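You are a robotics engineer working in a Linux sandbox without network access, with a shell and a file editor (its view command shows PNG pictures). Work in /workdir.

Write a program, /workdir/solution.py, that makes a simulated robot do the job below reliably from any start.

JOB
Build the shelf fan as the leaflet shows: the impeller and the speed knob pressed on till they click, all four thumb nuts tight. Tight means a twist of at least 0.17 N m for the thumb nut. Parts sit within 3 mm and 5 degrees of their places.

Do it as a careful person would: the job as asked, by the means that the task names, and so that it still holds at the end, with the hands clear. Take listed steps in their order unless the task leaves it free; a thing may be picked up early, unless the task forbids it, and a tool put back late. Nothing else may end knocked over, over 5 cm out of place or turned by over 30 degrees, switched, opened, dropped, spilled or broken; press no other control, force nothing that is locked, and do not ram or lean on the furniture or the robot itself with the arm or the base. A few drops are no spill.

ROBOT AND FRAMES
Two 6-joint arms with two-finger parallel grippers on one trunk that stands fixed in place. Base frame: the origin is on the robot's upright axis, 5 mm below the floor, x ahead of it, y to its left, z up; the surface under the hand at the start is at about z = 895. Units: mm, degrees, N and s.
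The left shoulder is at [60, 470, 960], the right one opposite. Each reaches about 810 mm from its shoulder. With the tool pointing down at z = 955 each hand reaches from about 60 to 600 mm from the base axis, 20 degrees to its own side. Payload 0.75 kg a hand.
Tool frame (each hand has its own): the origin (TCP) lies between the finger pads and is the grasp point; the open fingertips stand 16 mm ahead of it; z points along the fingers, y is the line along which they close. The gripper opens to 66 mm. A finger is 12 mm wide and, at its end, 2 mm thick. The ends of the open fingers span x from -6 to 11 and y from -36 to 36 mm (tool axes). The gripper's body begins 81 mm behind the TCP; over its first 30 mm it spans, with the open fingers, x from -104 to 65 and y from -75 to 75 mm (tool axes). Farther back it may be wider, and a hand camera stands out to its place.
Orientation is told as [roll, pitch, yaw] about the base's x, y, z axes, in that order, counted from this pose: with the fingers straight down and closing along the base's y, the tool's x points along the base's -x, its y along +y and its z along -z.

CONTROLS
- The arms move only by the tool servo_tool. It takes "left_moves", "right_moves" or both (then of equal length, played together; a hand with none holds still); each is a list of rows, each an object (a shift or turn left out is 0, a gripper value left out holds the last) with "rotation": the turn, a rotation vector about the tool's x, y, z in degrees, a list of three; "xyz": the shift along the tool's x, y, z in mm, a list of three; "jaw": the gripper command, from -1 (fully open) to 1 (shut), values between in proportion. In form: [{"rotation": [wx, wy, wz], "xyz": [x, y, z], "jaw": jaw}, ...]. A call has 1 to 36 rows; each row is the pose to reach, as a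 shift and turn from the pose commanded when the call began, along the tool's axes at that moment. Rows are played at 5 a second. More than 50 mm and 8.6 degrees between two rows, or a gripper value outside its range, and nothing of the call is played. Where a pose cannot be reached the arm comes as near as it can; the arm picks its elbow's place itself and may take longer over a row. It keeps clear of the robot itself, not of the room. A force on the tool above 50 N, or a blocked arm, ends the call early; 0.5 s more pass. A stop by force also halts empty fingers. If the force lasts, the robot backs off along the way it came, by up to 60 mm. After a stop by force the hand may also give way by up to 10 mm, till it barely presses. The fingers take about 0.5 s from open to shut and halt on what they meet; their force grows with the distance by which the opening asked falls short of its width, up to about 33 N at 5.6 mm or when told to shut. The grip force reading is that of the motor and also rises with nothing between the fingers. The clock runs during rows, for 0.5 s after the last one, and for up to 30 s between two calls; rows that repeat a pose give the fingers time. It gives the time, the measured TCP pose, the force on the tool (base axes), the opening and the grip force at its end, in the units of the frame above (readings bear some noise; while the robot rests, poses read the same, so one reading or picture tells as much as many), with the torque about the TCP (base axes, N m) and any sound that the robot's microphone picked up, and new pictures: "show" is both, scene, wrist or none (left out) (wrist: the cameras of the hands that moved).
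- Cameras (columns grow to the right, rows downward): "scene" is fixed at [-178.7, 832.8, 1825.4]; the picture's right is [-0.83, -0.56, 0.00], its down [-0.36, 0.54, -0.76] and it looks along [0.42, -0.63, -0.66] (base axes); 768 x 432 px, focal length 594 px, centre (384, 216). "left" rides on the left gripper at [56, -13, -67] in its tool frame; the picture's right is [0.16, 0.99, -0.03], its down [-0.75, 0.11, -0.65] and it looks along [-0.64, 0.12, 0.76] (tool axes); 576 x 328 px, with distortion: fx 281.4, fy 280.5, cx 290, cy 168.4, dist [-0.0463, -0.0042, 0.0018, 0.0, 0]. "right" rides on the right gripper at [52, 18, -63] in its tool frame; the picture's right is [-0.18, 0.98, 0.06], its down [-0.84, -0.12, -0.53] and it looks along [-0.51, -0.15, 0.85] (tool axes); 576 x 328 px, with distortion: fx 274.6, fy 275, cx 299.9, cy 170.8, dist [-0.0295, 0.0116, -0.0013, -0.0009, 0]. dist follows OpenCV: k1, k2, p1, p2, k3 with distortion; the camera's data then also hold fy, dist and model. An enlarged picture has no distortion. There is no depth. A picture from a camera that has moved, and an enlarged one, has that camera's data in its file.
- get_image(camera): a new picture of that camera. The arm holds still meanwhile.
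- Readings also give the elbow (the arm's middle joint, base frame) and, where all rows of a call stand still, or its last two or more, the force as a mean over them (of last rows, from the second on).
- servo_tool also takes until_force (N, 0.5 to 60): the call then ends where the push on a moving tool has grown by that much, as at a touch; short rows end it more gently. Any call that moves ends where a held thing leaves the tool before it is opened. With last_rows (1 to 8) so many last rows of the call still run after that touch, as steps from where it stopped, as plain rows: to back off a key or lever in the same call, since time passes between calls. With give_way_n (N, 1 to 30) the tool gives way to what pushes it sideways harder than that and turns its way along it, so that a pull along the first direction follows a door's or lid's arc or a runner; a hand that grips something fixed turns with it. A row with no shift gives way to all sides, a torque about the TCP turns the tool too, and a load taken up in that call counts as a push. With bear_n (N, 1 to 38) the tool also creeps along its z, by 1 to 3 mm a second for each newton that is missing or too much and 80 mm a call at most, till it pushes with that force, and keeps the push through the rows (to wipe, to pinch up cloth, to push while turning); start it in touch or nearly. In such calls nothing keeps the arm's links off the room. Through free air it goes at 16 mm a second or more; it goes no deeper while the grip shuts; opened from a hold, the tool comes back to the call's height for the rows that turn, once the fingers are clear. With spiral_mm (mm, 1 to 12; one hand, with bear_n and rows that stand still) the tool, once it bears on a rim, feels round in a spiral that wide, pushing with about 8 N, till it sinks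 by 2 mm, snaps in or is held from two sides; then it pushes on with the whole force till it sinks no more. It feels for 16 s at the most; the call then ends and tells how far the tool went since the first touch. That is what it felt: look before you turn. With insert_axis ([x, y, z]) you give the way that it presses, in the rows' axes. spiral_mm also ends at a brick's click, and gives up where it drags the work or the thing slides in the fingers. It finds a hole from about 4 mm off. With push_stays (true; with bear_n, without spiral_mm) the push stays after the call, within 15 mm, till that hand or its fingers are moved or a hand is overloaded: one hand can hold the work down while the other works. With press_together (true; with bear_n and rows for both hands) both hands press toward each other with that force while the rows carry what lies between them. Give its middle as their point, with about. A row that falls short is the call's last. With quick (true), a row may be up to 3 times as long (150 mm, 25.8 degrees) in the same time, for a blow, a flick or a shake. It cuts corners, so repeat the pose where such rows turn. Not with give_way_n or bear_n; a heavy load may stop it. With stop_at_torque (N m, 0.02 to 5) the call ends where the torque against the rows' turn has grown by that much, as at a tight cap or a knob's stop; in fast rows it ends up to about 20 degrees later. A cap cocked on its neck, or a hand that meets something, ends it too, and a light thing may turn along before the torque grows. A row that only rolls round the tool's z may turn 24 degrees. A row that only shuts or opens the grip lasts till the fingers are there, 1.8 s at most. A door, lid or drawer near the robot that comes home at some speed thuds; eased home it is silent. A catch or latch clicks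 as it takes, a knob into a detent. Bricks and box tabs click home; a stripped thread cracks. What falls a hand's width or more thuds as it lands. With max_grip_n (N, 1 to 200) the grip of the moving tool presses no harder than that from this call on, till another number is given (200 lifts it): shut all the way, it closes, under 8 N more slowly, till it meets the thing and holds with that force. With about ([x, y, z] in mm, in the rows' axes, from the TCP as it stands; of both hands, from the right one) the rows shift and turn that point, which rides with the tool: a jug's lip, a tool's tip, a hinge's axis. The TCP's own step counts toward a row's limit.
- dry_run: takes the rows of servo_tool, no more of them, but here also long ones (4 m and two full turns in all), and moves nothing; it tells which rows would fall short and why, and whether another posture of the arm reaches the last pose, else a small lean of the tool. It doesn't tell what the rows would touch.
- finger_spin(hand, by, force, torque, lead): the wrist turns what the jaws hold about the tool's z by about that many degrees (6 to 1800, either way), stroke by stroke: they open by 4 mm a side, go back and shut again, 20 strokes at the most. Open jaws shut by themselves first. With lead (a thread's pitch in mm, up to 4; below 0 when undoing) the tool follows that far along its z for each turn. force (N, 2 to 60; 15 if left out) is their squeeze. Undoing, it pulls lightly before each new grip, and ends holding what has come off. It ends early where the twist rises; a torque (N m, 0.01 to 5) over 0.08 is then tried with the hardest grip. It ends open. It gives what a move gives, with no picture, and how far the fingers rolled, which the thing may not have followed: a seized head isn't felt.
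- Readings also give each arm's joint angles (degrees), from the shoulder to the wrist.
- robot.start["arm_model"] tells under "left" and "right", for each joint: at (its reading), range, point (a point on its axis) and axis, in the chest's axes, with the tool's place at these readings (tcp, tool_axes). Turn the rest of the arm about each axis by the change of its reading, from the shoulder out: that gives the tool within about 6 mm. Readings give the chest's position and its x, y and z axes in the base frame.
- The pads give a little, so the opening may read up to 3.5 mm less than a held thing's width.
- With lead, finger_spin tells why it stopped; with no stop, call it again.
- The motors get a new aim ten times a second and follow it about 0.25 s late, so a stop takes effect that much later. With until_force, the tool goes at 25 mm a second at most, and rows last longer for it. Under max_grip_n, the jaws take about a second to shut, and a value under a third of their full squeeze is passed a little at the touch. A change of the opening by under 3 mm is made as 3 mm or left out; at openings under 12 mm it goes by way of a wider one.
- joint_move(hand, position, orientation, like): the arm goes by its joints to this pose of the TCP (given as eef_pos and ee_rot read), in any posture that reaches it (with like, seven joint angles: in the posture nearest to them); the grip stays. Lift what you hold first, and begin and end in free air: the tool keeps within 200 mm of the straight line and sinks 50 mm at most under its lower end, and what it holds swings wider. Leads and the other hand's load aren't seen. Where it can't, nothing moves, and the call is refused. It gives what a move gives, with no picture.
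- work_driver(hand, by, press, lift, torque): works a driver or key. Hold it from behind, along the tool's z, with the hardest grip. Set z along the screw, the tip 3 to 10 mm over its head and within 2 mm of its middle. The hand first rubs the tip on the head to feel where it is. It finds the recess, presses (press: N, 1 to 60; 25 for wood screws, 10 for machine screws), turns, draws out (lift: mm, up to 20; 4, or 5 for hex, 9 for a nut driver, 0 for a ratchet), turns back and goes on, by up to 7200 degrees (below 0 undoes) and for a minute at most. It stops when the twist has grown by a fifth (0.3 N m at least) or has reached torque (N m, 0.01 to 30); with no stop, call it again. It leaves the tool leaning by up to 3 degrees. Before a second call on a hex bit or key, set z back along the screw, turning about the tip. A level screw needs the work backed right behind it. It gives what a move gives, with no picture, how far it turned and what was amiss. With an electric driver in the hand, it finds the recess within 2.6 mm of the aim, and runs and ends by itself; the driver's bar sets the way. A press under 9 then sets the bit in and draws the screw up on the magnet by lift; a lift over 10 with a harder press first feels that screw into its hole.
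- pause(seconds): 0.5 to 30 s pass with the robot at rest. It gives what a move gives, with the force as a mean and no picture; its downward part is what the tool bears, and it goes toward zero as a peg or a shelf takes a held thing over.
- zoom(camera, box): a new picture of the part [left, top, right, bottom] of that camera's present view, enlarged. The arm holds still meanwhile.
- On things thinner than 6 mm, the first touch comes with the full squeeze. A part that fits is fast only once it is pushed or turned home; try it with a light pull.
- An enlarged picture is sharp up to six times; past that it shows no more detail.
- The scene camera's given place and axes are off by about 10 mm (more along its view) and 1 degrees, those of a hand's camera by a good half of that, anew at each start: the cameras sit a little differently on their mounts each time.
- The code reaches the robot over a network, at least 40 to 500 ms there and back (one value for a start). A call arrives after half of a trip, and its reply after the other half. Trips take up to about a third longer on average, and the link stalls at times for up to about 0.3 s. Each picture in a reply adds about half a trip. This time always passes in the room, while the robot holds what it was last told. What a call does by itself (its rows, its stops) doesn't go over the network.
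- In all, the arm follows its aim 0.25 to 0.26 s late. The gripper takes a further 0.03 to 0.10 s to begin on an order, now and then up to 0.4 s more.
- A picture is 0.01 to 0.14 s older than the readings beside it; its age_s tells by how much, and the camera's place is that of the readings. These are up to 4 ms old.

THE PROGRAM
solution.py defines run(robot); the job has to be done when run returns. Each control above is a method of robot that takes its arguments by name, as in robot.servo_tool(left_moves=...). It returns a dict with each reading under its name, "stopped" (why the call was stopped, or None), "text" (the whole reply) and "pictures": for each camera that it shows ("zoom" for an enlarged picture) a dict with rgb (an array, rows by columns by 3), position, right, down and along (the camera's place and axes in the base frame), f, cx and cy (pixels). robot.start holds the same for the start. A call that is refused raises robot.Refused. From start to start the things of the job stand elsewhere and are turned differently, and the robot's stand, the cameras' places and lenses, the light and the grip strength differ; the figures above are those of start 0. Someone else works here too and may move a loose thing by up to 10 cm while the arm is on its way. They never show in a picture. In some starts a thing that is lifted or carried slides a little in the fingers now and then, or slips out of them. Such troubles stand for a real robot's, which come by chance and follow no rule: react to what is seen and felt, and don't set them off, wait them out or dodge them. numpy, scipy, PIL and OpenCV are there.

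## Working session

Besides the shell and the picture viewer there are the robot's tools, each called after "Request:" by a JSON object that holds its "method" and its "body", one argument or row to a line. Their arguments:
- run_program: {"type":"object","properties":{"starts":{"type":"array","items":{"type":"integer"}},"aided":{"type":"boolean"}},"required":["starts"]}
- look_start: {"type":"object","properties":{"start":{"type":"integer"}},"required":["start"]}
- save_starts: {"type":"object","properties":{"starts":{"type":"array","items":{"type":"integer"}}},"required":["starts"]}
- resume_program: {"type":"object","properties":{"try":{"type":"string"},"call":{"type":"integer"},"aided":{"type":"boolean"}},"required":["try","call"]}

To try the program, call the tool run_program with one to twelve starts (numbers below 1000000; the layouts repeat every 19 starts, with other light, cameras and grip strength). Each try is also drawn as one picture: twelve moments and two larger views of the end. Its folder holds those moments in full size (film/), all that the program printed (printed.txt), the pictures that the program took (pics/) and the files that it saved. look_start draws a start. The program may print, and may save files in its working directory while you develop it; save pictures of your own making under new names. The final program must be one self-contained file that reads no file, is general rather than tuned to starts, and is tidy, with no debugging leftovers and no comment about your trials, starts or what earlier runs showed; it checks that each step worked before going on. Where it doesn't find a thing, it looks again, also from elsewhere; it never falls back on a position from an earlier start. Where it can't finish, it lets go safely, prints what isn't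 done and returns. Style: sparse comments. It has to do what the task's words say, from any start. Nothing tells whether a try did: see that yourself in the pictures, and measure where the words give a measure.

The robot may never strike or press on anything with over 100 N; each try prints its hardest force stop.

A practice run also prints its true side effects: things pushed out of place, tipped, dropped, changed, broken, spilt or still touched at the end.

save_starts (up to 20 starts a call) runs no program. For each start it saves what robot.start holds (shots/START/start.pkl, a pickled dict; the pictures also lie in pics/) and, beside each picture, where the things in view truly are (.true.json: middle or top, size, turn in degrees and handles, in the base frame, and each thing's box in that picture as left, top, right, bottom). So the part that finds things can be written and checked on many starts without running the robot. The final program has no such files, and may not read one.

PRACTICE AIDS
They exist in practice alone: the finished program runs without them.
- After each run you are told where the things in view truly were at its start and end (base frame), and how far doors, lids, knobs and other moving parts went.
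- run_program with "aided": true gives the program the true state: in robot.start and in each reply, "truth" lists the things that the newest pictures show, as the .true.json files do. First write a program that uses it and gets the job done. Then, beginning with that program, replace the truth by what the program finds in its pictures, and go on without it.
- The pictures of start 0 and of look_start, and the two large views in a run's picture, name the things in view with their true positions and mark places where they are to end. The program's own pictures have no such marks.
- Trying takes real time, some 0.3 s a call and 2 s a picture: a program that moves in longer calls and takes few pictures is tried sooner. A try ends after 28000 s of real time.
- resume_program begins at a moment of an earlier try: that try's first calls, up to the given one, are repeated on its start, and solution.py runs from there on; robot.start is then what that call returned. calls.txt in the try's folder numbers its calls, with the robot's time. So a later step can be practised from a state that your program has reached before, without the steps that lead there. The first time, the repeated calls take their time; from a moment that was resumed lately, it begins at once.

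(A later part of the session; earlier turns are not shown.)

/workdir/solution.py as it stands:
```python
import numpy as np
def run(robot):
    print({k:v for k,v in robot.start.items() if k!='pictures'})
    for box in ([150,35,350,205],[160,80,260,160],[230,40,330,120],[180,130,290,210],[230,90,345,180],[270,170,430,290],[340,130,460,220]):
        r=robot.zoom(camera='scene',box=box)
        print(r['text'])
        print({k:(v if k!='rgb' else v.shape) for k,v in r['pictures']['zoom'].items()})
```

View /workdir/pics/all_scene.png

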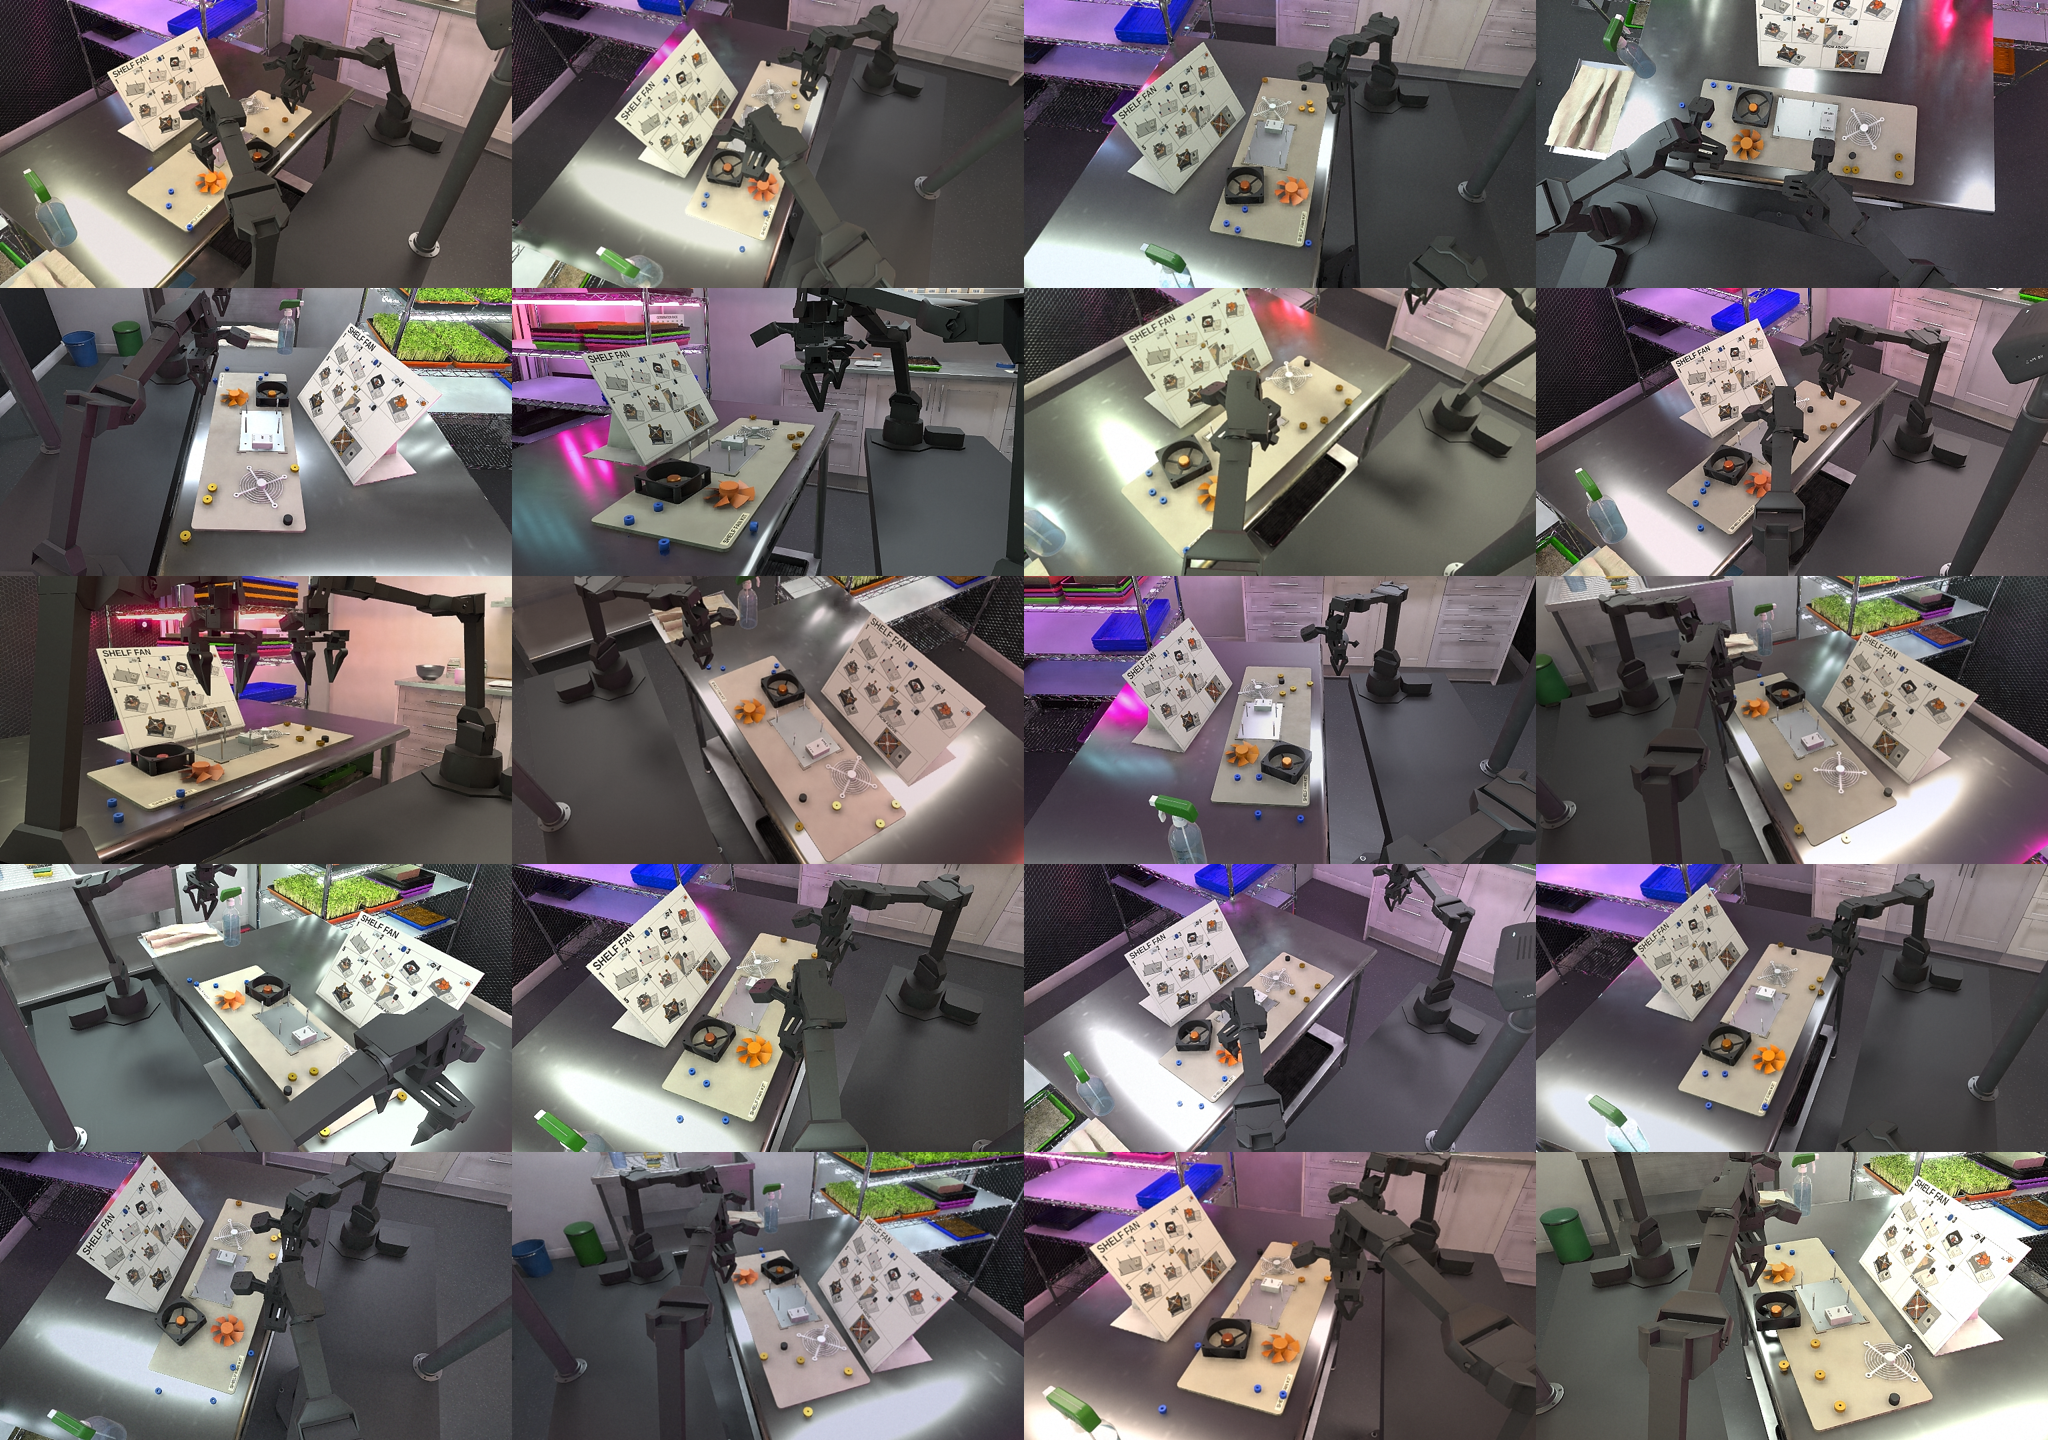

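```bash
cd /workdir; cat > lay.py <<'EOF'
import json,pickle,glob
import numpy as np
from scipy.spatial.transform import Rotation as Ro
for s in range(20):
    seen={}
    for c in ('scene','left','right'):
        for t in json.load(open(f'shots/{s}/pics/000_{c}.true.json'))['things']:
            if 'size' not in t: 
                if s<3: print(t)
                continue
            seen[(t['name'],tuple(t['centre']))]=t
    st=pickle.load(open(f'shots/{s}/start.pkl','rb'))
    cams=[]
    for h in ('left','right'):
        R=Ro.from_euler('xyz',st[h+'_ee_rot'],degrees=True).as_matrix()@np.diag([-1,1,-1])
        p=st['pictures'][h]
        cams.append((np.round(R.T@(p['position']-np.array(st[h+'_eef_pos']))).astype(int).tolist(),np.round(R.T@p['along'],2).tolist(),int(p['f']),p['rgb'].shape[:2]))
    print('---',s,[int(v) for v in st['left_eef_pos']],[int(v) for v in st['right_eef_pos']],str(cams).replace(' ',''))
    out={}
    for k,t in sorted(seen.items()):
        n=t['name'].split()[-1]
        out.setdefault(n,[]).append('%d,%d,%d'%(t['centre'][0],t['centre'][1],t['foot_top_z'][0])+(' T%d'%t['tilt'] if t['tilt'] else '')+(' y%d s%d'%(t['yaw'],t['size'][0]) if n in('plate','frame','guard','leaflet') else ''))
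    print('  '+' | '.join(n+': '+'; '.join(v) for n,v in out.items() if n in ('frame','impeller','guard','spacer','knob','nut','plate','leaflet','bottle')))
EOF
python3 lay.py
```

```text
--- 0 [316, 275, 1114] [281, -61, 1112] [([56,-12,-66],[-0.64,0.12,0.76],281,(328,576)),([51,17,-63],[-0.51,-0.15,0.85],274,(328,576))]
  frame: 362,34,903 y171 s111 | impeller: 420,208,903 | guard: 559,-202,903 y-25 s112 | spacer: 360,378,903; 463,355,903; 497,309,903; 623,274,893 T31 | knob: 513,-302,903 | nut: 329,-139,895; 393,-197,903; 400,-284,903; 417,-105,903 | plate: 510,35,903 y-92 s195
--- 1 [307, 284, 1151] [283, -52, 1100] [([47,-17,-64],[-0.64,0.16,0.75],214,(328,576)),([45,5,-63],[-0.6,-0.22,0.77],222,(328,576))]
  frame: 469,222,890 y-79 s117 | impeller: 331,238,890 | leaflet: 686,92,882 y-91 s420 | guard: 457,-155,890 y-16 s117 | bottle: 537,607,882 | spacer: 289,319,890; 316,445,882; 485,366,890; 492,334,890 | knob: 528,-310,890 | nut: 293,-244,890; 334,-123,890; 362,-171,890; 382,-239,890 | plate: 449,38,890 y-87 s204
{'name': 'seed cloth', 'centre': [490.0, 613.0, 907.0], 'corners': [[627.0, 498.0, 899.0], [643.0, 677.0, 903.0], [359.0, 741.0, 896.0], [338.0, 534.0, 901.0]], 'top_z': 933.0, 'own_corners': [[359.0, 741.0, 896.0], [338.0, 534.0, 901.0], [627.0, 498.0, 899.0], [643.0, 677.0, 903.0]], 'lies_open': 0.59}
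{'name': 'seed cloth', 'centre': [490.0, 613.0, 907.0], 'corners': [[627.0, 498.0, 899.0], [643.0, 677.0, 903.0], [359.0, 741.0, 896.0], [338.0, 534.0, 901.0]], 'top_z': 933.0, 'own_corners': [[359.0, 741.0, 896.0], [338.0, 534.0, 901.0], [627.0, 498.0, 899.0], [643.0, 677.0, 903.0]], 'lies_open': 0.59, 'box': [141, 5, 330, 209]}
{'name': 'seed cloth', 'centre': [490.0, 613.0, 907.0], 'corners': [[627.0, 498.0, 899.0], [643.0, 677.0, 903.0], [359.0, 741.0, 896.0], [338.0, 534.0, 901.0]], 'top_z': 933.0, 'own_corners': [[359.0, 741.0, 896.0], [338.0, 534.0, 901.0], [627.0, 498.0, 899.0], [643.0, 677.0, 903.0]], 'lies_open': 0.59}
--- 2 [320, 726, 1108] [276, -83, 1117] [([50,-15,-66],[-0.64,0.12,0.76],235,(328,576)),([54,16,-68],[-0.59,-0.22,0.78],242,(328,576))]
  frame: 531,107,906 y97 s116 | impeller: 387,108,906 | guard: 485,-273,906 y79 s117 | bottle: 645,457,898 | spacer: 328,279,898; 519,188,906; 529,258,906; 564,241,906 | knob: 373,-404,906 | nut: 339,-269,906; 347,-310,906; 375,-275,906; 533,-435,906 | plate: 474,-92,906 y-96 s204
--- 3 [297, 193, 1117] [271, -96, 1116] [([50,-18,-66],[-0.55,0.08,0.83],240,(328,576)),([44,8,-62],[-0.57,-0.15,0.81],255,(328,576))]
  frame: 517,151,906 y94 s114 | impeller: 396,137,906 | guard: 540,-212,906 y-94 s114 | spacer: 428,277,906; 473,385,898; 565,304,906; 570,251,906 | knob: 442,-195,906 | nut: 393,-187,906; 399,-214,906; 418,-348,906; 474,-338,906 | plate: 523,-25,906 y-84 s199
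--- 4 [307, 284, 1175] [283, -50, 1099] [([48,-16,-67],[-0.55,0.13,0.83],281,(328,576)),([56,12,-67],[-0.55,-0.14,0.82],251,(328,576))]
  frame: 470,205,890 y90 s112 | impeller: 339,190,890 | guard: 425,-203,890 y162 s113 | bottle: 555,586,882 | spacer: 259,320,882; 299,410,882; 433,330,890; 456,364,890 | knob: 485,-309,890 | nut: 257,-350,882; 295,-256,890; 303,-219,890; 516,-148,890 | plate: 432,24,890 y-91 s196
--- 5 [310, 170, 1109] [283, -51, 1109] [([49,-7,-65],[-0.64,0.18,0.75],255,(328,576)),([55,9,-67],[-0.62,-0.15,0.77],262,(328,576))]
  frame: 603,165,899 y75 s116 | impeller: 475,184,899 | guard: 526,-245,899 y89 s116 | spacer: 401,278,888 T90; 530,359,891; 590,261,899; 618,316,899 | knob: 481,-350,899 | nut: 382,-129,899; 385,-239,899; 408,-207,899; 569,-390,899 | plate: 556,-30,899 y-96 s203
--- 6 [272, 226, 1137] [300, -470, 1155] [([49,-13,-64],[-0.61,0.16,0.78],296,(328,576)),([47,10,-66],[-0.6,-0.18,0.78],264,(328,576))]
  frame: 511,282,902 y77 s118 | impeller: 371,279,902 | guard: 542,-179,902 y96 s119 | spacer: 305,427,902; 456,390,902; 497,396,902; 554,370,902 | knob: 541,-271,902 | nut: 321,-221,902; 328,-108,902; 359,-47,902; 381,-251,902 | plate: 480,76,902 y-88 s207
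--- 7 [283, 62, 1107] [277, -221, 1161] [([50,-15,-62],[-0.52,0.16,0.84],284,(328,576)),([49,7,-66],[-0.61,-0.18,0.77],246,(328,576))]
  frame: 538,15,897 y6 s120 | impeller: 404,25,897 | guard: 537,-383,897 y8 s121 | spacer: 467,243,889; 533,186,897; 545,137,897; 553,108,897 | knob: 448,-383,897 | nut: 326,-338,897; 353,-307,897; 355,-481,897; 450,-499,897 | plate: 509,-173,897 y-96 s210
--- 8 [266, 115, 1098] [260, -126, 1099] [([46,-15,-64],[-0.52,0.16,0.84],263,(328,576)),([49,7,-68],[-0.5,-0.16,0.85],273,(328,576))]
  frame: 508,127,888 y-179 s111 | impeller: 389,97,888 | guard: 568,-244,888 y-85 s112 | spacer: 315,308,880; 324,184,888; 380,294,880; 593,195,880 | knob: 398,-323,888 | nut: 378,-279,888; 446,-269,888; 517,-381,888; 602,-371,888 | plate: 507,-76,888 y-84 s195
--- 9 [315, 159, 1107] [333, -711, 1099] [([51,-6,-66],[-0.55,0.2,0.81],238,(328,576)),([47,17,-61],[-0.56,-0.11,0.82],253,(328,576))]
  frame: 558,106,896 y90 s112 | impeller: 423,69,896 | guard: 590,-266,896 y83 s113 | spacer: 374,322,888; 418,295,888; 569,196,896; 592,221,896 | knob: 432,-271,896 | nut: 386,-337,886 T10; 502,-330,896; 579,-422,896; 650,-394,896 | plate: 540,-81,896 y-85 s197
--- 10 [354, 685, 1100] [300, -186, 1111] [([54,-12,-66],[-0.62,0.11,0.77],259,(328,576)),([44,10,-63],[-0.54,-0.13,0.83],224,(328,576))]
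  frame: 459,46,900 y152 s117 | impeller: 597,1,900 | guard: 566,-372,900 y64 s118 | spacer: 425,244,892; 538,228,892; 541,99,900; 604,100,900 | knob: 476,-423,900 | nut: 365,-399,900; 431,-365,900; 471,-333,900; 480,-458,900 | plate: 546,-181,900 y-94 s206
--- 11 [262, 123, 1110] [278, -73, 1110] [([48,-14,-61],[-0.57,0.12,0.81],241,(328,576)),([55,12,-66],[-0.57,-0.14,0.81],268,(328,576))]
  frame: 565,154,900 y-83 s115 | impeller: 434,130,900 | guard: 557,-248,900 y105 s116 | spacer: 384,227,900; 514,268,900; 529,335,892 | knob: 635,-370,900 | nut: 365,-361,890 T12; 393,-237,900; 432,-221,900; 458,-432,892 | plate: 535,-45,900 y-89 s202
--- 12 [333, 383, 1164] [300, -470, 1155] [([48,-13,-65],[-0.63,0.16,0.76],266,(328,576)),([48,7,-64],[-0.56,-0.15,0.82],295,(328,576))]
  frame: 478,219,902 y106 s112 | impeller: 344,236,902 | guard: 521,-185,902 y-149 s112 | bottle: 545,606,894 | spacer: 276,422,894; 286,377,902; 340,337,902 | knob: 304,-172,902 | nut: 311,-312,902; 338,-141,902; 398,-153,902; 542,-321,893 T10
--- 13 [277, 85, 1116] [309, -172, 1117] [([48,-15,-65],[-0.52,0.2,0.83],266,(328,576)),([49,10,-64],[-0.63,-0.12,0.77],252,(328,576))]
  frame: 566,60,906 y-178 s113 | impeller: 433,37,906 | guard: 603,-293,906 y178 s113 | spacer: 401,239,899; 496,181,906; 502,288,899; 551,170,906 | knob: 455,-244,906 | nut: 418,-267,906; 439,-422,906; 473,-328,906; 578,-453,906 | plate: 544,-122,906 y-83 s198
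--- 14 [331, 256, 1117] [378, -648, 1107] [([48,-6,-64],[-0.57,0.2,0.8],231,(328,576)),([48,11,-62],[-0.56,-0.22,0.8],294,(328,576))]
  frame: 620,239,906 y42 s112 | impeller: 472,205,906 | guard: 596,-166,906 y59 s113 | spacer: 404,401,898; 416,289,906; 461,440,898; 578,346,906 | knob: 641,-292,906 | nut: 431,-154,906; 443,-238,906; 498,-151,906; 566,-294,906 | plate: 570,27,906 y-86 s197
--- 15 [298, 745, 1091] [267, -110, 1100] [([49,-13,-63],[-0.56,0.18,0.81],281,(328,576)),([49,7,-68],[-0.54,-0.19,0.82],248,(328,576))]
  frame: 577,117,890 y172 s116 | impeller: 433,129,890 | guard: 537,-258,890 y-8 s117 | spacer: 389,285,890; 540,217,890; 543,324,882; 597,233,890 | knob: 515,-397,890 | nut: 356,-206,876 T43; 375,-266,890; 391,-216,890; 580,-423,890 | plate: 540,-61,890 y-92 s203
--- 16 [275, 87, 1105] [266, -112, 1106] [([47,-10,-61],[-0.57,0.09,0.82],274,(328,576)),([54,15,-66],[-0.55,-0.12,0.83],279,(328,576))]
  frame: 574,69,895 y-27 s117 | impeller: 423,61,895 | guard: 515,-325,895 y167 s118 | spacer: 333,113,887; 372,170,895; 400,274,887; 561,287,887 | knob: 348,-442,895 | nut: 342,-352,895; 352,-252,895; 365,-334,895; 542,-478,895 | plate: 509,-131,895 y-92 s205
--- 17 [314, 164, 1111] [282, -60, 1110] [([50,-10,-62],[-0.63,0.12,0.76],232,(328,576)),([47,15,-66],[-0.59,-0.17,0.79],264,(328,576))]
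  frame: 550,144,900 y103 s113 | impeller: 412,164,900 | guard: 520,-234,900 y-180 s114 | spacer: 388,248,900; 533,284,900; 534,224,900; 546,345,893 | knob: 407,-211,900 | nut: 337,-227,900; 377,-421,893; 428,-278,900; 531,-361,900 | plate: 508,-42,900 y-95 s198
--- 18 [301, 186, 1114] [268, -107, 1114] [([46,-16,-63],[-0.57,0.08,0.82],245,(328,576)),([45,17,-66],[-0.56,-0.19,0.8],269,(328,576))]
  frame: 594,157,903 y98 s112 | impeller: 452,153,903 | guard: 555,-229,903 y107 s113 | spacer: 413,290,903; 473,287,903; 665,383,896; 667,187,896 | knob: 639,-307,896 | nut: 372,-177,903; 454,-155,903; 456,-244,903; 521,-376,903 | plate: 543,-29,903 y-94 s197
--- 19 [331, 256, 1114] [283, -53, 1112] [([53,-10,-62],[-0.57,0.19,0.8],277,(328,576)),([50,9,-67],[-0.54,-0.2,0.82],274,(328,576))]
  frame: 362,34,903 y171 s111 | impeller: 420,208,903 | guard: 559,-202,903 y-25 s112 | spacer: 360,378,903; 463,355,903; 497,309,903; 623,275,893 T34 | knob: 512,-302,903 | nut: 329,-139,895; 393,-197,903; 400,-284,903; 417,-105,903 | plate: 510,35,903 y-92 s195
```

```bash
mkdir -p /workdir/dev; cd /workdir; cat > dev/base0.py <<'EOF'
import numpy as np, pickle, time, os
from scipy.spatial.transform import Rotation as Ro
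np.set_printoptions(precision=2,suppress=True,linewidth=200)
DOWN=np.diag([-1.,1.,-1.])
def rpy(r,p,y): return Ro.from_euler('xyz',[r,p,y],degrees=True).as_matrix()@DOWN
class Arm:
    def __init__(s,robot,h):
        s.r=robot;s.h=h;s.upd(robot.start);s.cp=s.p.copy();s.cR=s.R.copy()
    def upd(s,d):
        s.d=d;s.p=np.array(d[s.h+'_eef_pos']);s.R=rpy(*d[s.h+'_ee_rot']);s.F=np.array(d[s.h+'_ft_force']);s.w=d[s.h+'_grip_width'];s.q=np.array(d[s.h+'_joint angles'])
    def rows(s,rows,**k):
        d=s.r.servo_tool(**{s.h+'_moves':rows},**k);s.upd(d);return d
    def cmd(s,p,R=None,step=30,jaw=None,hold=0,**k):
        if R is None:R=s.cR
        dp=s.cR.T@(np.array(p,float)-s.cp);w=Ro.from_matrix(s.cR.T@R).as_rotvec(degrees=True)
        n=int(max(1,np.ceil(np.linalg.norm(dp)/step),np.ceil(np.linalg.norm(w)/8)))
        rows=[dict(xyz=(dp*min(i,n)/n).tolist(),rotation=(w*min(i,n)/n).tolist()) for i in range(1,n+1+hold)]
        if jaw is not None:
            for r in rows:r['jaw']=jaw
        d=s.rows(rows,**k);s.cp=np.array(p,float);s.cR=R
        if d['stopped']:print('STOP',d['stopped'])
        return d
    def info(s,t=''):
        print(t,'t',s.d['time_s'],'cmd',s.cp,'err',s.p-s.cp,'rot',Ro.from_matrix(s.R@s.cR.T).as_rotvec(degrees=True),'F',s.F,'w',s.w)
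def thing(robot,n):
    return [t for t in robot.start['truth'] if t['name']==n]
EOF
cat dev/base0.py > solution.py; cat >> solution.py <<'EOF'
def run(robot):
    print(os.getcwd(),os.listdir('.'))
    L=Arm(robot,'left');R=Arm(robot,'right')
    L.cmd([330,400,1130],rpy(0,0,0));L.info()
    R.cmd([480,-20,1060],rpy(0,0,0));R.info()
    print(R.d['text'])
    robot.get_image(camera='right')
    R.cmd([510,-35,985],rpy(0,0,0));R.info()
    d=robot.get_image(camera='right');print(d['text'],d.keys())
    d=robot.zoom(camera='right',box=[240,60,432,170]);print(d['text'],d.keys())
    R.cmd([510,55,1010],rpy(0,0,0));R.info()
    robot.get_image(camera='right')
    R.cmd([560,-20,1040],rpy(0,-15,0));R.info()
    robot.get_image(camera='right')
    robot.zoom(camera='right',box=[150,110,480,300])
    R.cmd([559,-202,1000],rpy(0,0,0));R.info()
    R.cmd([559,-202,960],rpy(0,0,0));R.info()
    robot.get_image(camera='right')
    R.cmd([513,-302,960],rpy(0,0,0));R.info()
    robot.get_image(camera='right')
    robot.zoom(camera='right',box=[240,60,432,170])
    R.cmd([400,-284,960],rpy(0,0,0));R.info()
    robot.get_image(camera='right')
    robot.zoom(camera='right',box=[240,60,432,170])
    R.cmd([350,-350,1100],rpy(0,0,0));R.info()
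    robot.zoom(camera='scene',box=[270,180,398,252])
    robot.zoom(camera='scene',box=[240,110,368,182])
    robot.zoom(camera='scene',box=[330,195,458,267])
    L.cmd([463,355,1000],rpy(0,0,0));L.info()
    L.cmd([463,355,955],rpy(0,0,0));L.info()
    robot.get_image(camera='left')
    robot.zoom(camera='left',box=[210,60,402,170])
    L.cmd([420,208,980],rpy(0,0,0));L.info()
    robot.get_image(camera='left')
    L.cmd([362,34,980],rpy(0,0,0));L.info()
    robot.get_image(camera='left')
    robot.zoom(camera='left',box=[210,60,402,170])
EOF
cat > mont.py <<'EOF'
import sys,glob
from PIL import Image,ImageDraw
def mont(files,out,cols=3,w=576):
    ims=[Image.open(f).convert('RGB') if isinstance(f,str) else Image.fromarray(f) for f in files]
    h=max(int(m.size[1]*w/m.size[0]) for m in ims)
    W=Image.new('RGB',(w*min(cols,len(ims)),h*((len(ims)+cols-1)//cols)))
    for i,m in enumerate(ims):
        m=m.resize((w,int(m.size[1]*w/m.size[0])),Image.LANCZOS)
        if isinstance(files[i],str): ImageDraw.Draw(m).text((3,3),files[i].split('/')[-1][:-4],fill=(0,255,0))
        W.paste(m,((i%cols)*w,(i//cols)*h))
    W.save(out)
if __name__=='__main__':
    d=sys.argv[1];cols=int(sys.argv[2]);w=int(sys.argv[3])
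    fs=sorted(glob.glob(d+'/*.png'),key=lambda f:(int(f.split('/')[-1].split('_')[0]),f))
    sel=[]
    for a in sys.argv[4:]:
        lo,hi=(a.split('-')+[a])[:2]
        sel+=[f for f in fs if int(lo)<=int(f.split('/')[-1].split('_')[0])<=int(hi)]
    mont(sel,'/workdir/pics/m.png',cols,w)
EOF
```

```text
(no output)
```

Request:
{"method": "run_program", "body": {
  "starts": [0],
  "aided": true
}}

```text
start 0: the program ran to its end; ended at 26 s after 33 calls; force stops 0; side effects: none; picture: runs/003_start0/film.png
truly, at the start (base frame, mm): fan frame middle [362.0, 34.0, 920.0], turned 171.0 degrees; finger guard middle [559.0, -202.0, 911.0], turned -25.0 degrees; spacer middle [497.0, 309.0, 908.0], turned -65.0 degrees; spacer middle [463.0, 355.0, 908.0], turned -67.0 degrees; spacer middle [623.0, 274.0, 904.0], turned 123.0 degrees; spacer middle [360.0, 378.0, 908.0], turned 135.0 degrees; fan impeller middle [420.0, 208.0, 916.0], turned 80.0 degrees; thumb nut middle [393.0, -197.0, 910.0], turned -109.0 degrees; thumb nut middle [417.0, -105.0, 910.0], turned -45.0 degrees; thumb nut middle [329.0, -139.0, 902.0], turned -83.0 degrees; thumb nut middle [400.0, -284.0, 910.0], turned 51.0 degrees; speed knob middle [513.0, -302.0, 911.0], turned 86.0 degrees; shelf fan kit board middle [477.0, 36.0, 901.0], turned -92.0 degrees; wall plate middle [510.0, 35.0, 933.0], turned -92.0 degrees
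truly, at the end (base frame, mm): fan frame middle [362.0, 34.0, 920.0], turned 171.0 degrees; finger guard middle [559.0, -202.0, 911.0], turned -25.0 degrees; spacer middle [497.0, 309.0, 908.0], turned -65.0 degrees; spacer middle [463.0, 355.0, 908.0], turned -67.0 degrees; spacer middle [623.0, 274.0, 904.0], turned 123.0 degrees; spacer middle [360.0, 378.0, 908.0], turned 135.0 degrees; fan impeller middle [420.0, 208.0, 916.0], turned 80.0 degrees; thumb nut middle [393.0, -197.0, 910.0], turned -109.0 degrees; thumb nut middle [417.0, -105.0, 910.0], turned -45.0 degrees; thumb nut middle [329.0, -139.0, 902.0], turned -83.0 degrees; thumb nut middle [400.0, -284.0, 910.0], turned 51.0 degrees; speed knob middle [513.0, -302.0, 911.0], turned 86.0 degrees; shelf fan kit board middle [477.0, 36.0, 901.0], turned -92.0 degrees; wall plate middle [510.0, 35.0, 933.0], turned -92.0 degrees; fan leaflet middle [773.0, -11.0, 1028.0], turned -92.0 degrees
  400. 1130.] err [ 4.5 -1.7 -2.8] rot [-0.1  0.5  0.1] F [ 2.5 -0.6  1.9] w 65.9
 t 2.7 cmd [ 480.  -20. 1060.] err [-145.4  -33.1   39.4] rot [-0.6  0.5  0.1] F [-2.1 -2.  -1.7] w 65.9
time_s: 2.7
left_eef_pos: [333.2, 398.6, 1126.9]
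left_ee_rot: [-0.1, 0.3, -0.2]
left_ft_force: [3.3, -1.3, 1.9]
left_ft_torque: [0.01, 0.08, 0.03]
left_grip_width: 65.9
left_gripper_force: 0.0
left_joint angles: [14.5, -13.2, 0.0, 91.4, 0.2, 102.0, 14.4]
left_elbow: [50.1, 473.0, 1265.9]
right_eef_pos: [334.6, -53.1, 1099.4]
right_ee_rot: [-0.6, 0.5, 0.1]
right_ft_force: [-2.1, -2.0, -1.7]
right_ft_torque: [0.01, -0.01, -0.04]
right_grip_width: 65.9
right_gripper_force: 0.0
right_joint angles: [56.6, 43.4, 0.0, 13.9, 0.2, 123.5, 56.5]
right_elbow: [197.1, -262.0, 1137.0]
right hand out of reach, approached as far as the arm can: row 2 (row 2: joint 5 at its end (1 is at the shoulder); short by 3.0 mm and 0.0 degrees)
right joints allow a turn about the tool's z of: [110.0, -230.0]
chest position: [0.0, 0.0, 960.1]
chest axes: [[1.0, 0.0, 0.0], [0.0, 1.0, 0.0], [0.0, 0.0, 1.0]]
 t 4.3 cmd [510. -35. 985.] err [-145.   -31.5   27.8] rot [-1.5   1.3   0.22] F [4.8 6.2 1.9] w 65.9
taken dict_keys(['stopped', 'text', 'taken', 'truth', 'pictures'])
2.94 times; it has an f, cx and cy of its own dict_keys(['stopped', 'text', '2.94 times; it has an f, cx and cy of its own', 'truth', 'pictures'])
 t 5.8 cmd [ 510.   55. 1010.] err [-143.8  -84.4   25.2] rot [-0.6  0.6  0.6] F [-1.3 -3.  -0.4] w 65.9
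 t 7.5 cmd [ 560.  -20. 1040.] err [-145.9  -78.4   13.7] rot [-0.78  1.5   0.2 ] F [3.9 5.6 3.2] w 65.9
 t 10.0 cmd [ 559. -202. 1000.] err [-143.3  -81.4   22.3] rot [-0.5  0.9  0.4] F [3.2 2.3 0.1] w 65.9
 t 11.0 cmd [ 559. -202.  960.] err [-146.8  -82.8   27.9] rot [-0.1  0.4  0.5] F [0.3 0.4 1.8] w 65.9
 t 12.7 cmd [ 513. -302.  960.] err [-143.8  -79.5   26.6] rot [-0.   1.   0.3] F [3.1 1.6 0.9] w 65.9
 t 14.6 cmd [ 400. -284.  960.] err [-141.1  -85.8   27.2] rot [0.1 0.3 0.4] F [1.6 0.5 0.6] w 65.9
 t 16.9 cmd [ 350. -350. 1100.] err [-146.3  -84.    20.2] rot [0.1 0.9 0.3] F [ 0.2  0.4 -1.9] w 65.9
 t 19.7 cmd [ 463.  355. 1000.] err [-1.8  2.8  1.2] rot [-0.2  0.6  0.1] F [-4.   2.3 -0.2] w 65.9
 t 20.7 cmd [463. 355. 955.] err [1.7 0.3 4.7] rot [-0.5 -0.3  0.1] F [0.7 0.5 1.2] w 65.9
 t 23.0 cmd [420. 208. 980.] err [ 0.1  1.  -1.3] rot [-0.1  0.3 -0.1] F [-3.3  3.  -1.7] w 65.9
 t 25.2 cmd [362.  34. 980.] err [-0.2  3.  -2. ] rot [ 0.4  0.1 -0.2] F [-3.5  5.3 -1.9] w 65.9
```

```bash
cd /workdir; d=$(ls -d runs/*|tail -1); echo $d; ls $d/pics/*.png | wc -l; cat $d/printed.txt | cut -c1-400
```

```text
runs/003_start0
22
/workdir/runs/003_start0 ['.link', 'solution.py', 'printed.txt', 'pics']
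 t 1.6 cmd [ 330.  400. 1130.] err [ 4.5 -1.7 -2.8] rot [-0.1  0.5  0.1] F [ 2.5 -0.6  1.9] w 65.9
 t 2.7 cmd [ 480.  -20. 1060.] err [-145.4  -33.1   39.4] rot [-0.6  0.5  0.1] F [-2.1 -2.  -1.7] w 65.9
time_s: 2.7
left_eef_pos: [333.2, 398.6, 1126.9]
left_ee_rot: [-0.1, 0.3, -0.2]
left_ft_force: [3.3, -1.3, 1.9]
left_ft_torque: [0.01, 0.08, 0.03]
left_grip_width: 65.9
left_gripper_force: 0.0
left_joint angles: [14.5, -13.2, 0.0, 91.4, 0.2, 102.0, 14.4]
left_elbow: [50.1, 473.0, 1265.9]
right_eef_pos: [334.6, -53.1, 1099.4]
right_ee_rot: [-0.6, 0.5, 0.1]
right_ft_force: [-2.1, -2.0, -1.7]
right_ft_torque: [0.01, -0.01, -0.04]
right_grip_width: 65.9
right_gripper_force: 0.0
right_joint angles: [56.6, 43.4, 0.0, 13.9, 0.2, 123.5, 56.5]
right_elbow: [197.1, -262.0, 1137.0]
right hand out of reach, approached as far as the arm can: row 2 (row 2: joint 5 at its end (1 is at the shoulder); short by 3.0 mm and 0.0 degrees)
right joints allow a turn about the tool's z of: [110.0, -230.0]
chest position: [0.0, 0.0, 960.1]
chest axes: [[1.0, 0.0, 0.0], [0.0, 1.0, 0.0], [0.0, 0.0, 1.0]]
 t 4.3 cmd [510. -35. 985.] err [-145.   -31.5   27.8] rot [-1.5   1.3   0.22] F [4.8 6.2 1.9] w 65.9
taken dict_keys(['stopped', 'text', 'taken', 'truth', 'pictures'])
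2.94 times; it has an f, cx and cy of its own dict_keys(['stopped', 'text', '2.94 times; it has an f, cx and cy of its own', 'truth', 'pictures'])
 t 5.8 cmd [ 510.   55. 1010.] err [-143.8  -84.4   25.2] rot [-0.6  0.6  0.6] F [-1.3 -3.  -0.4] w 65.9
 t 7.5 cmd [ 560.  -20. 1040.] err [-145.9  -78.4   13.7] rot [-0.78  1.5   0.2 ] F [3.9 5.6 3.2] w 65.9
 t 10.0 cmd [ 559. -202. 1000.] err [-143.3  -81.4   22.3] rot [-0.5  0.9  0.4] F [3.2 2.3 0.1] w 65.9
 t 11.0 cmd [ 559. -202.  960.] err [-146.8  -82.8   27.9] rot [-0.1  0.4  0.5] F [0.3 0.4 1.8] w 65.9
 t 12.7 cmd [ 513. -302.  960.] err [-143.8  -79.5   26.6] rot [-0.   1.   0.3] F [3.1 1.6 0.9] w 65.9
 t 14.6 cmd [ 400. -284.  960.] err [-141.1  -85.8   27.2] rot [0.1 0.3 0.4] F [1.6 0.5 0.6] w 65.9
 t 16.9 cmd [ 350. -350. 1100.] err [-146.3  -84.    20.2] rot [0.1 0.9 0.3] F [ 0.2  0.4 -1.9] w 65.9
 t 19.7 cmd [ 463.  355. 1000.] err [-1.8  2.8  1.2] rot [-0.2  0.6  0.1] F [-4.   2.3 -0.2] w 65.9
 t 20.7 cmd [463. 355. 955.] err [1.7 0.3 4.7] rot [-0.5 -0.3  0.1] F [0.7 0.5 1.2] w 65.9
 t 23.0 cmd [420. 208. 980.] err [ 0.1  1.  -1.3] rot [-0.1  0.3 -0.1] F [-3.3  3.  -1.7] w 65.9
 t 25.2 cmd [362.  34. 980.] err [-0.2  3.  -2. ] rot [ 0.4  0.1 -0.2] F [-3.5  5.3 -1.9] w 65.9
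```

```bash
cd /workdir; python3 mont.py runs/003_start0/pics 2 768 12-19
```

```text
(no output)
```

View /workdir/pics/m.png

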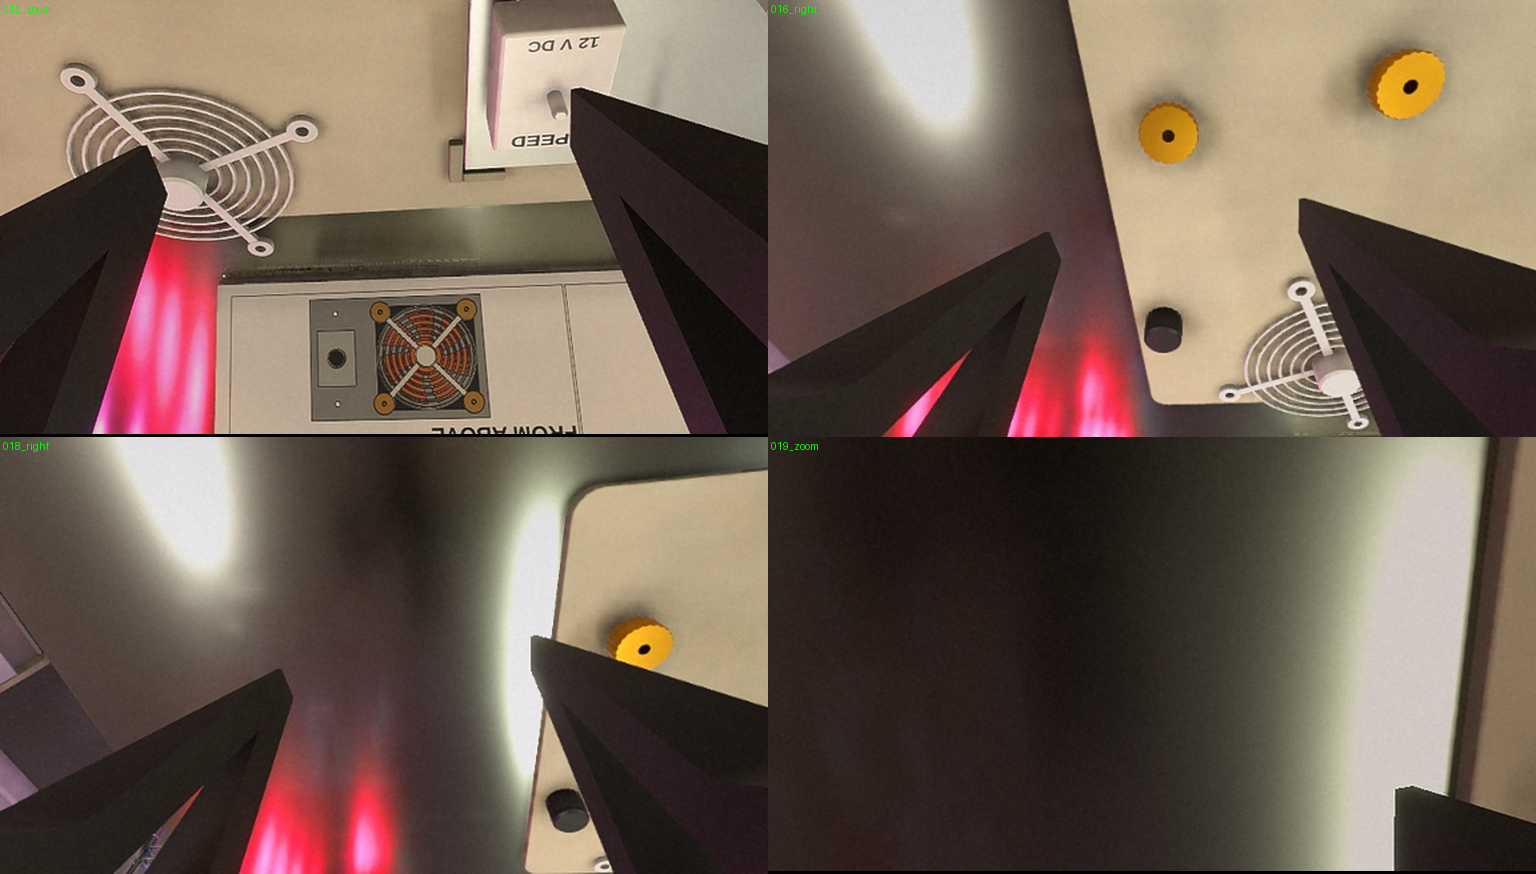

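```bash
cd /workdir; python3 mont.py runs/003_start0/pics 2 768 21-40
```

```text
(no output)
```

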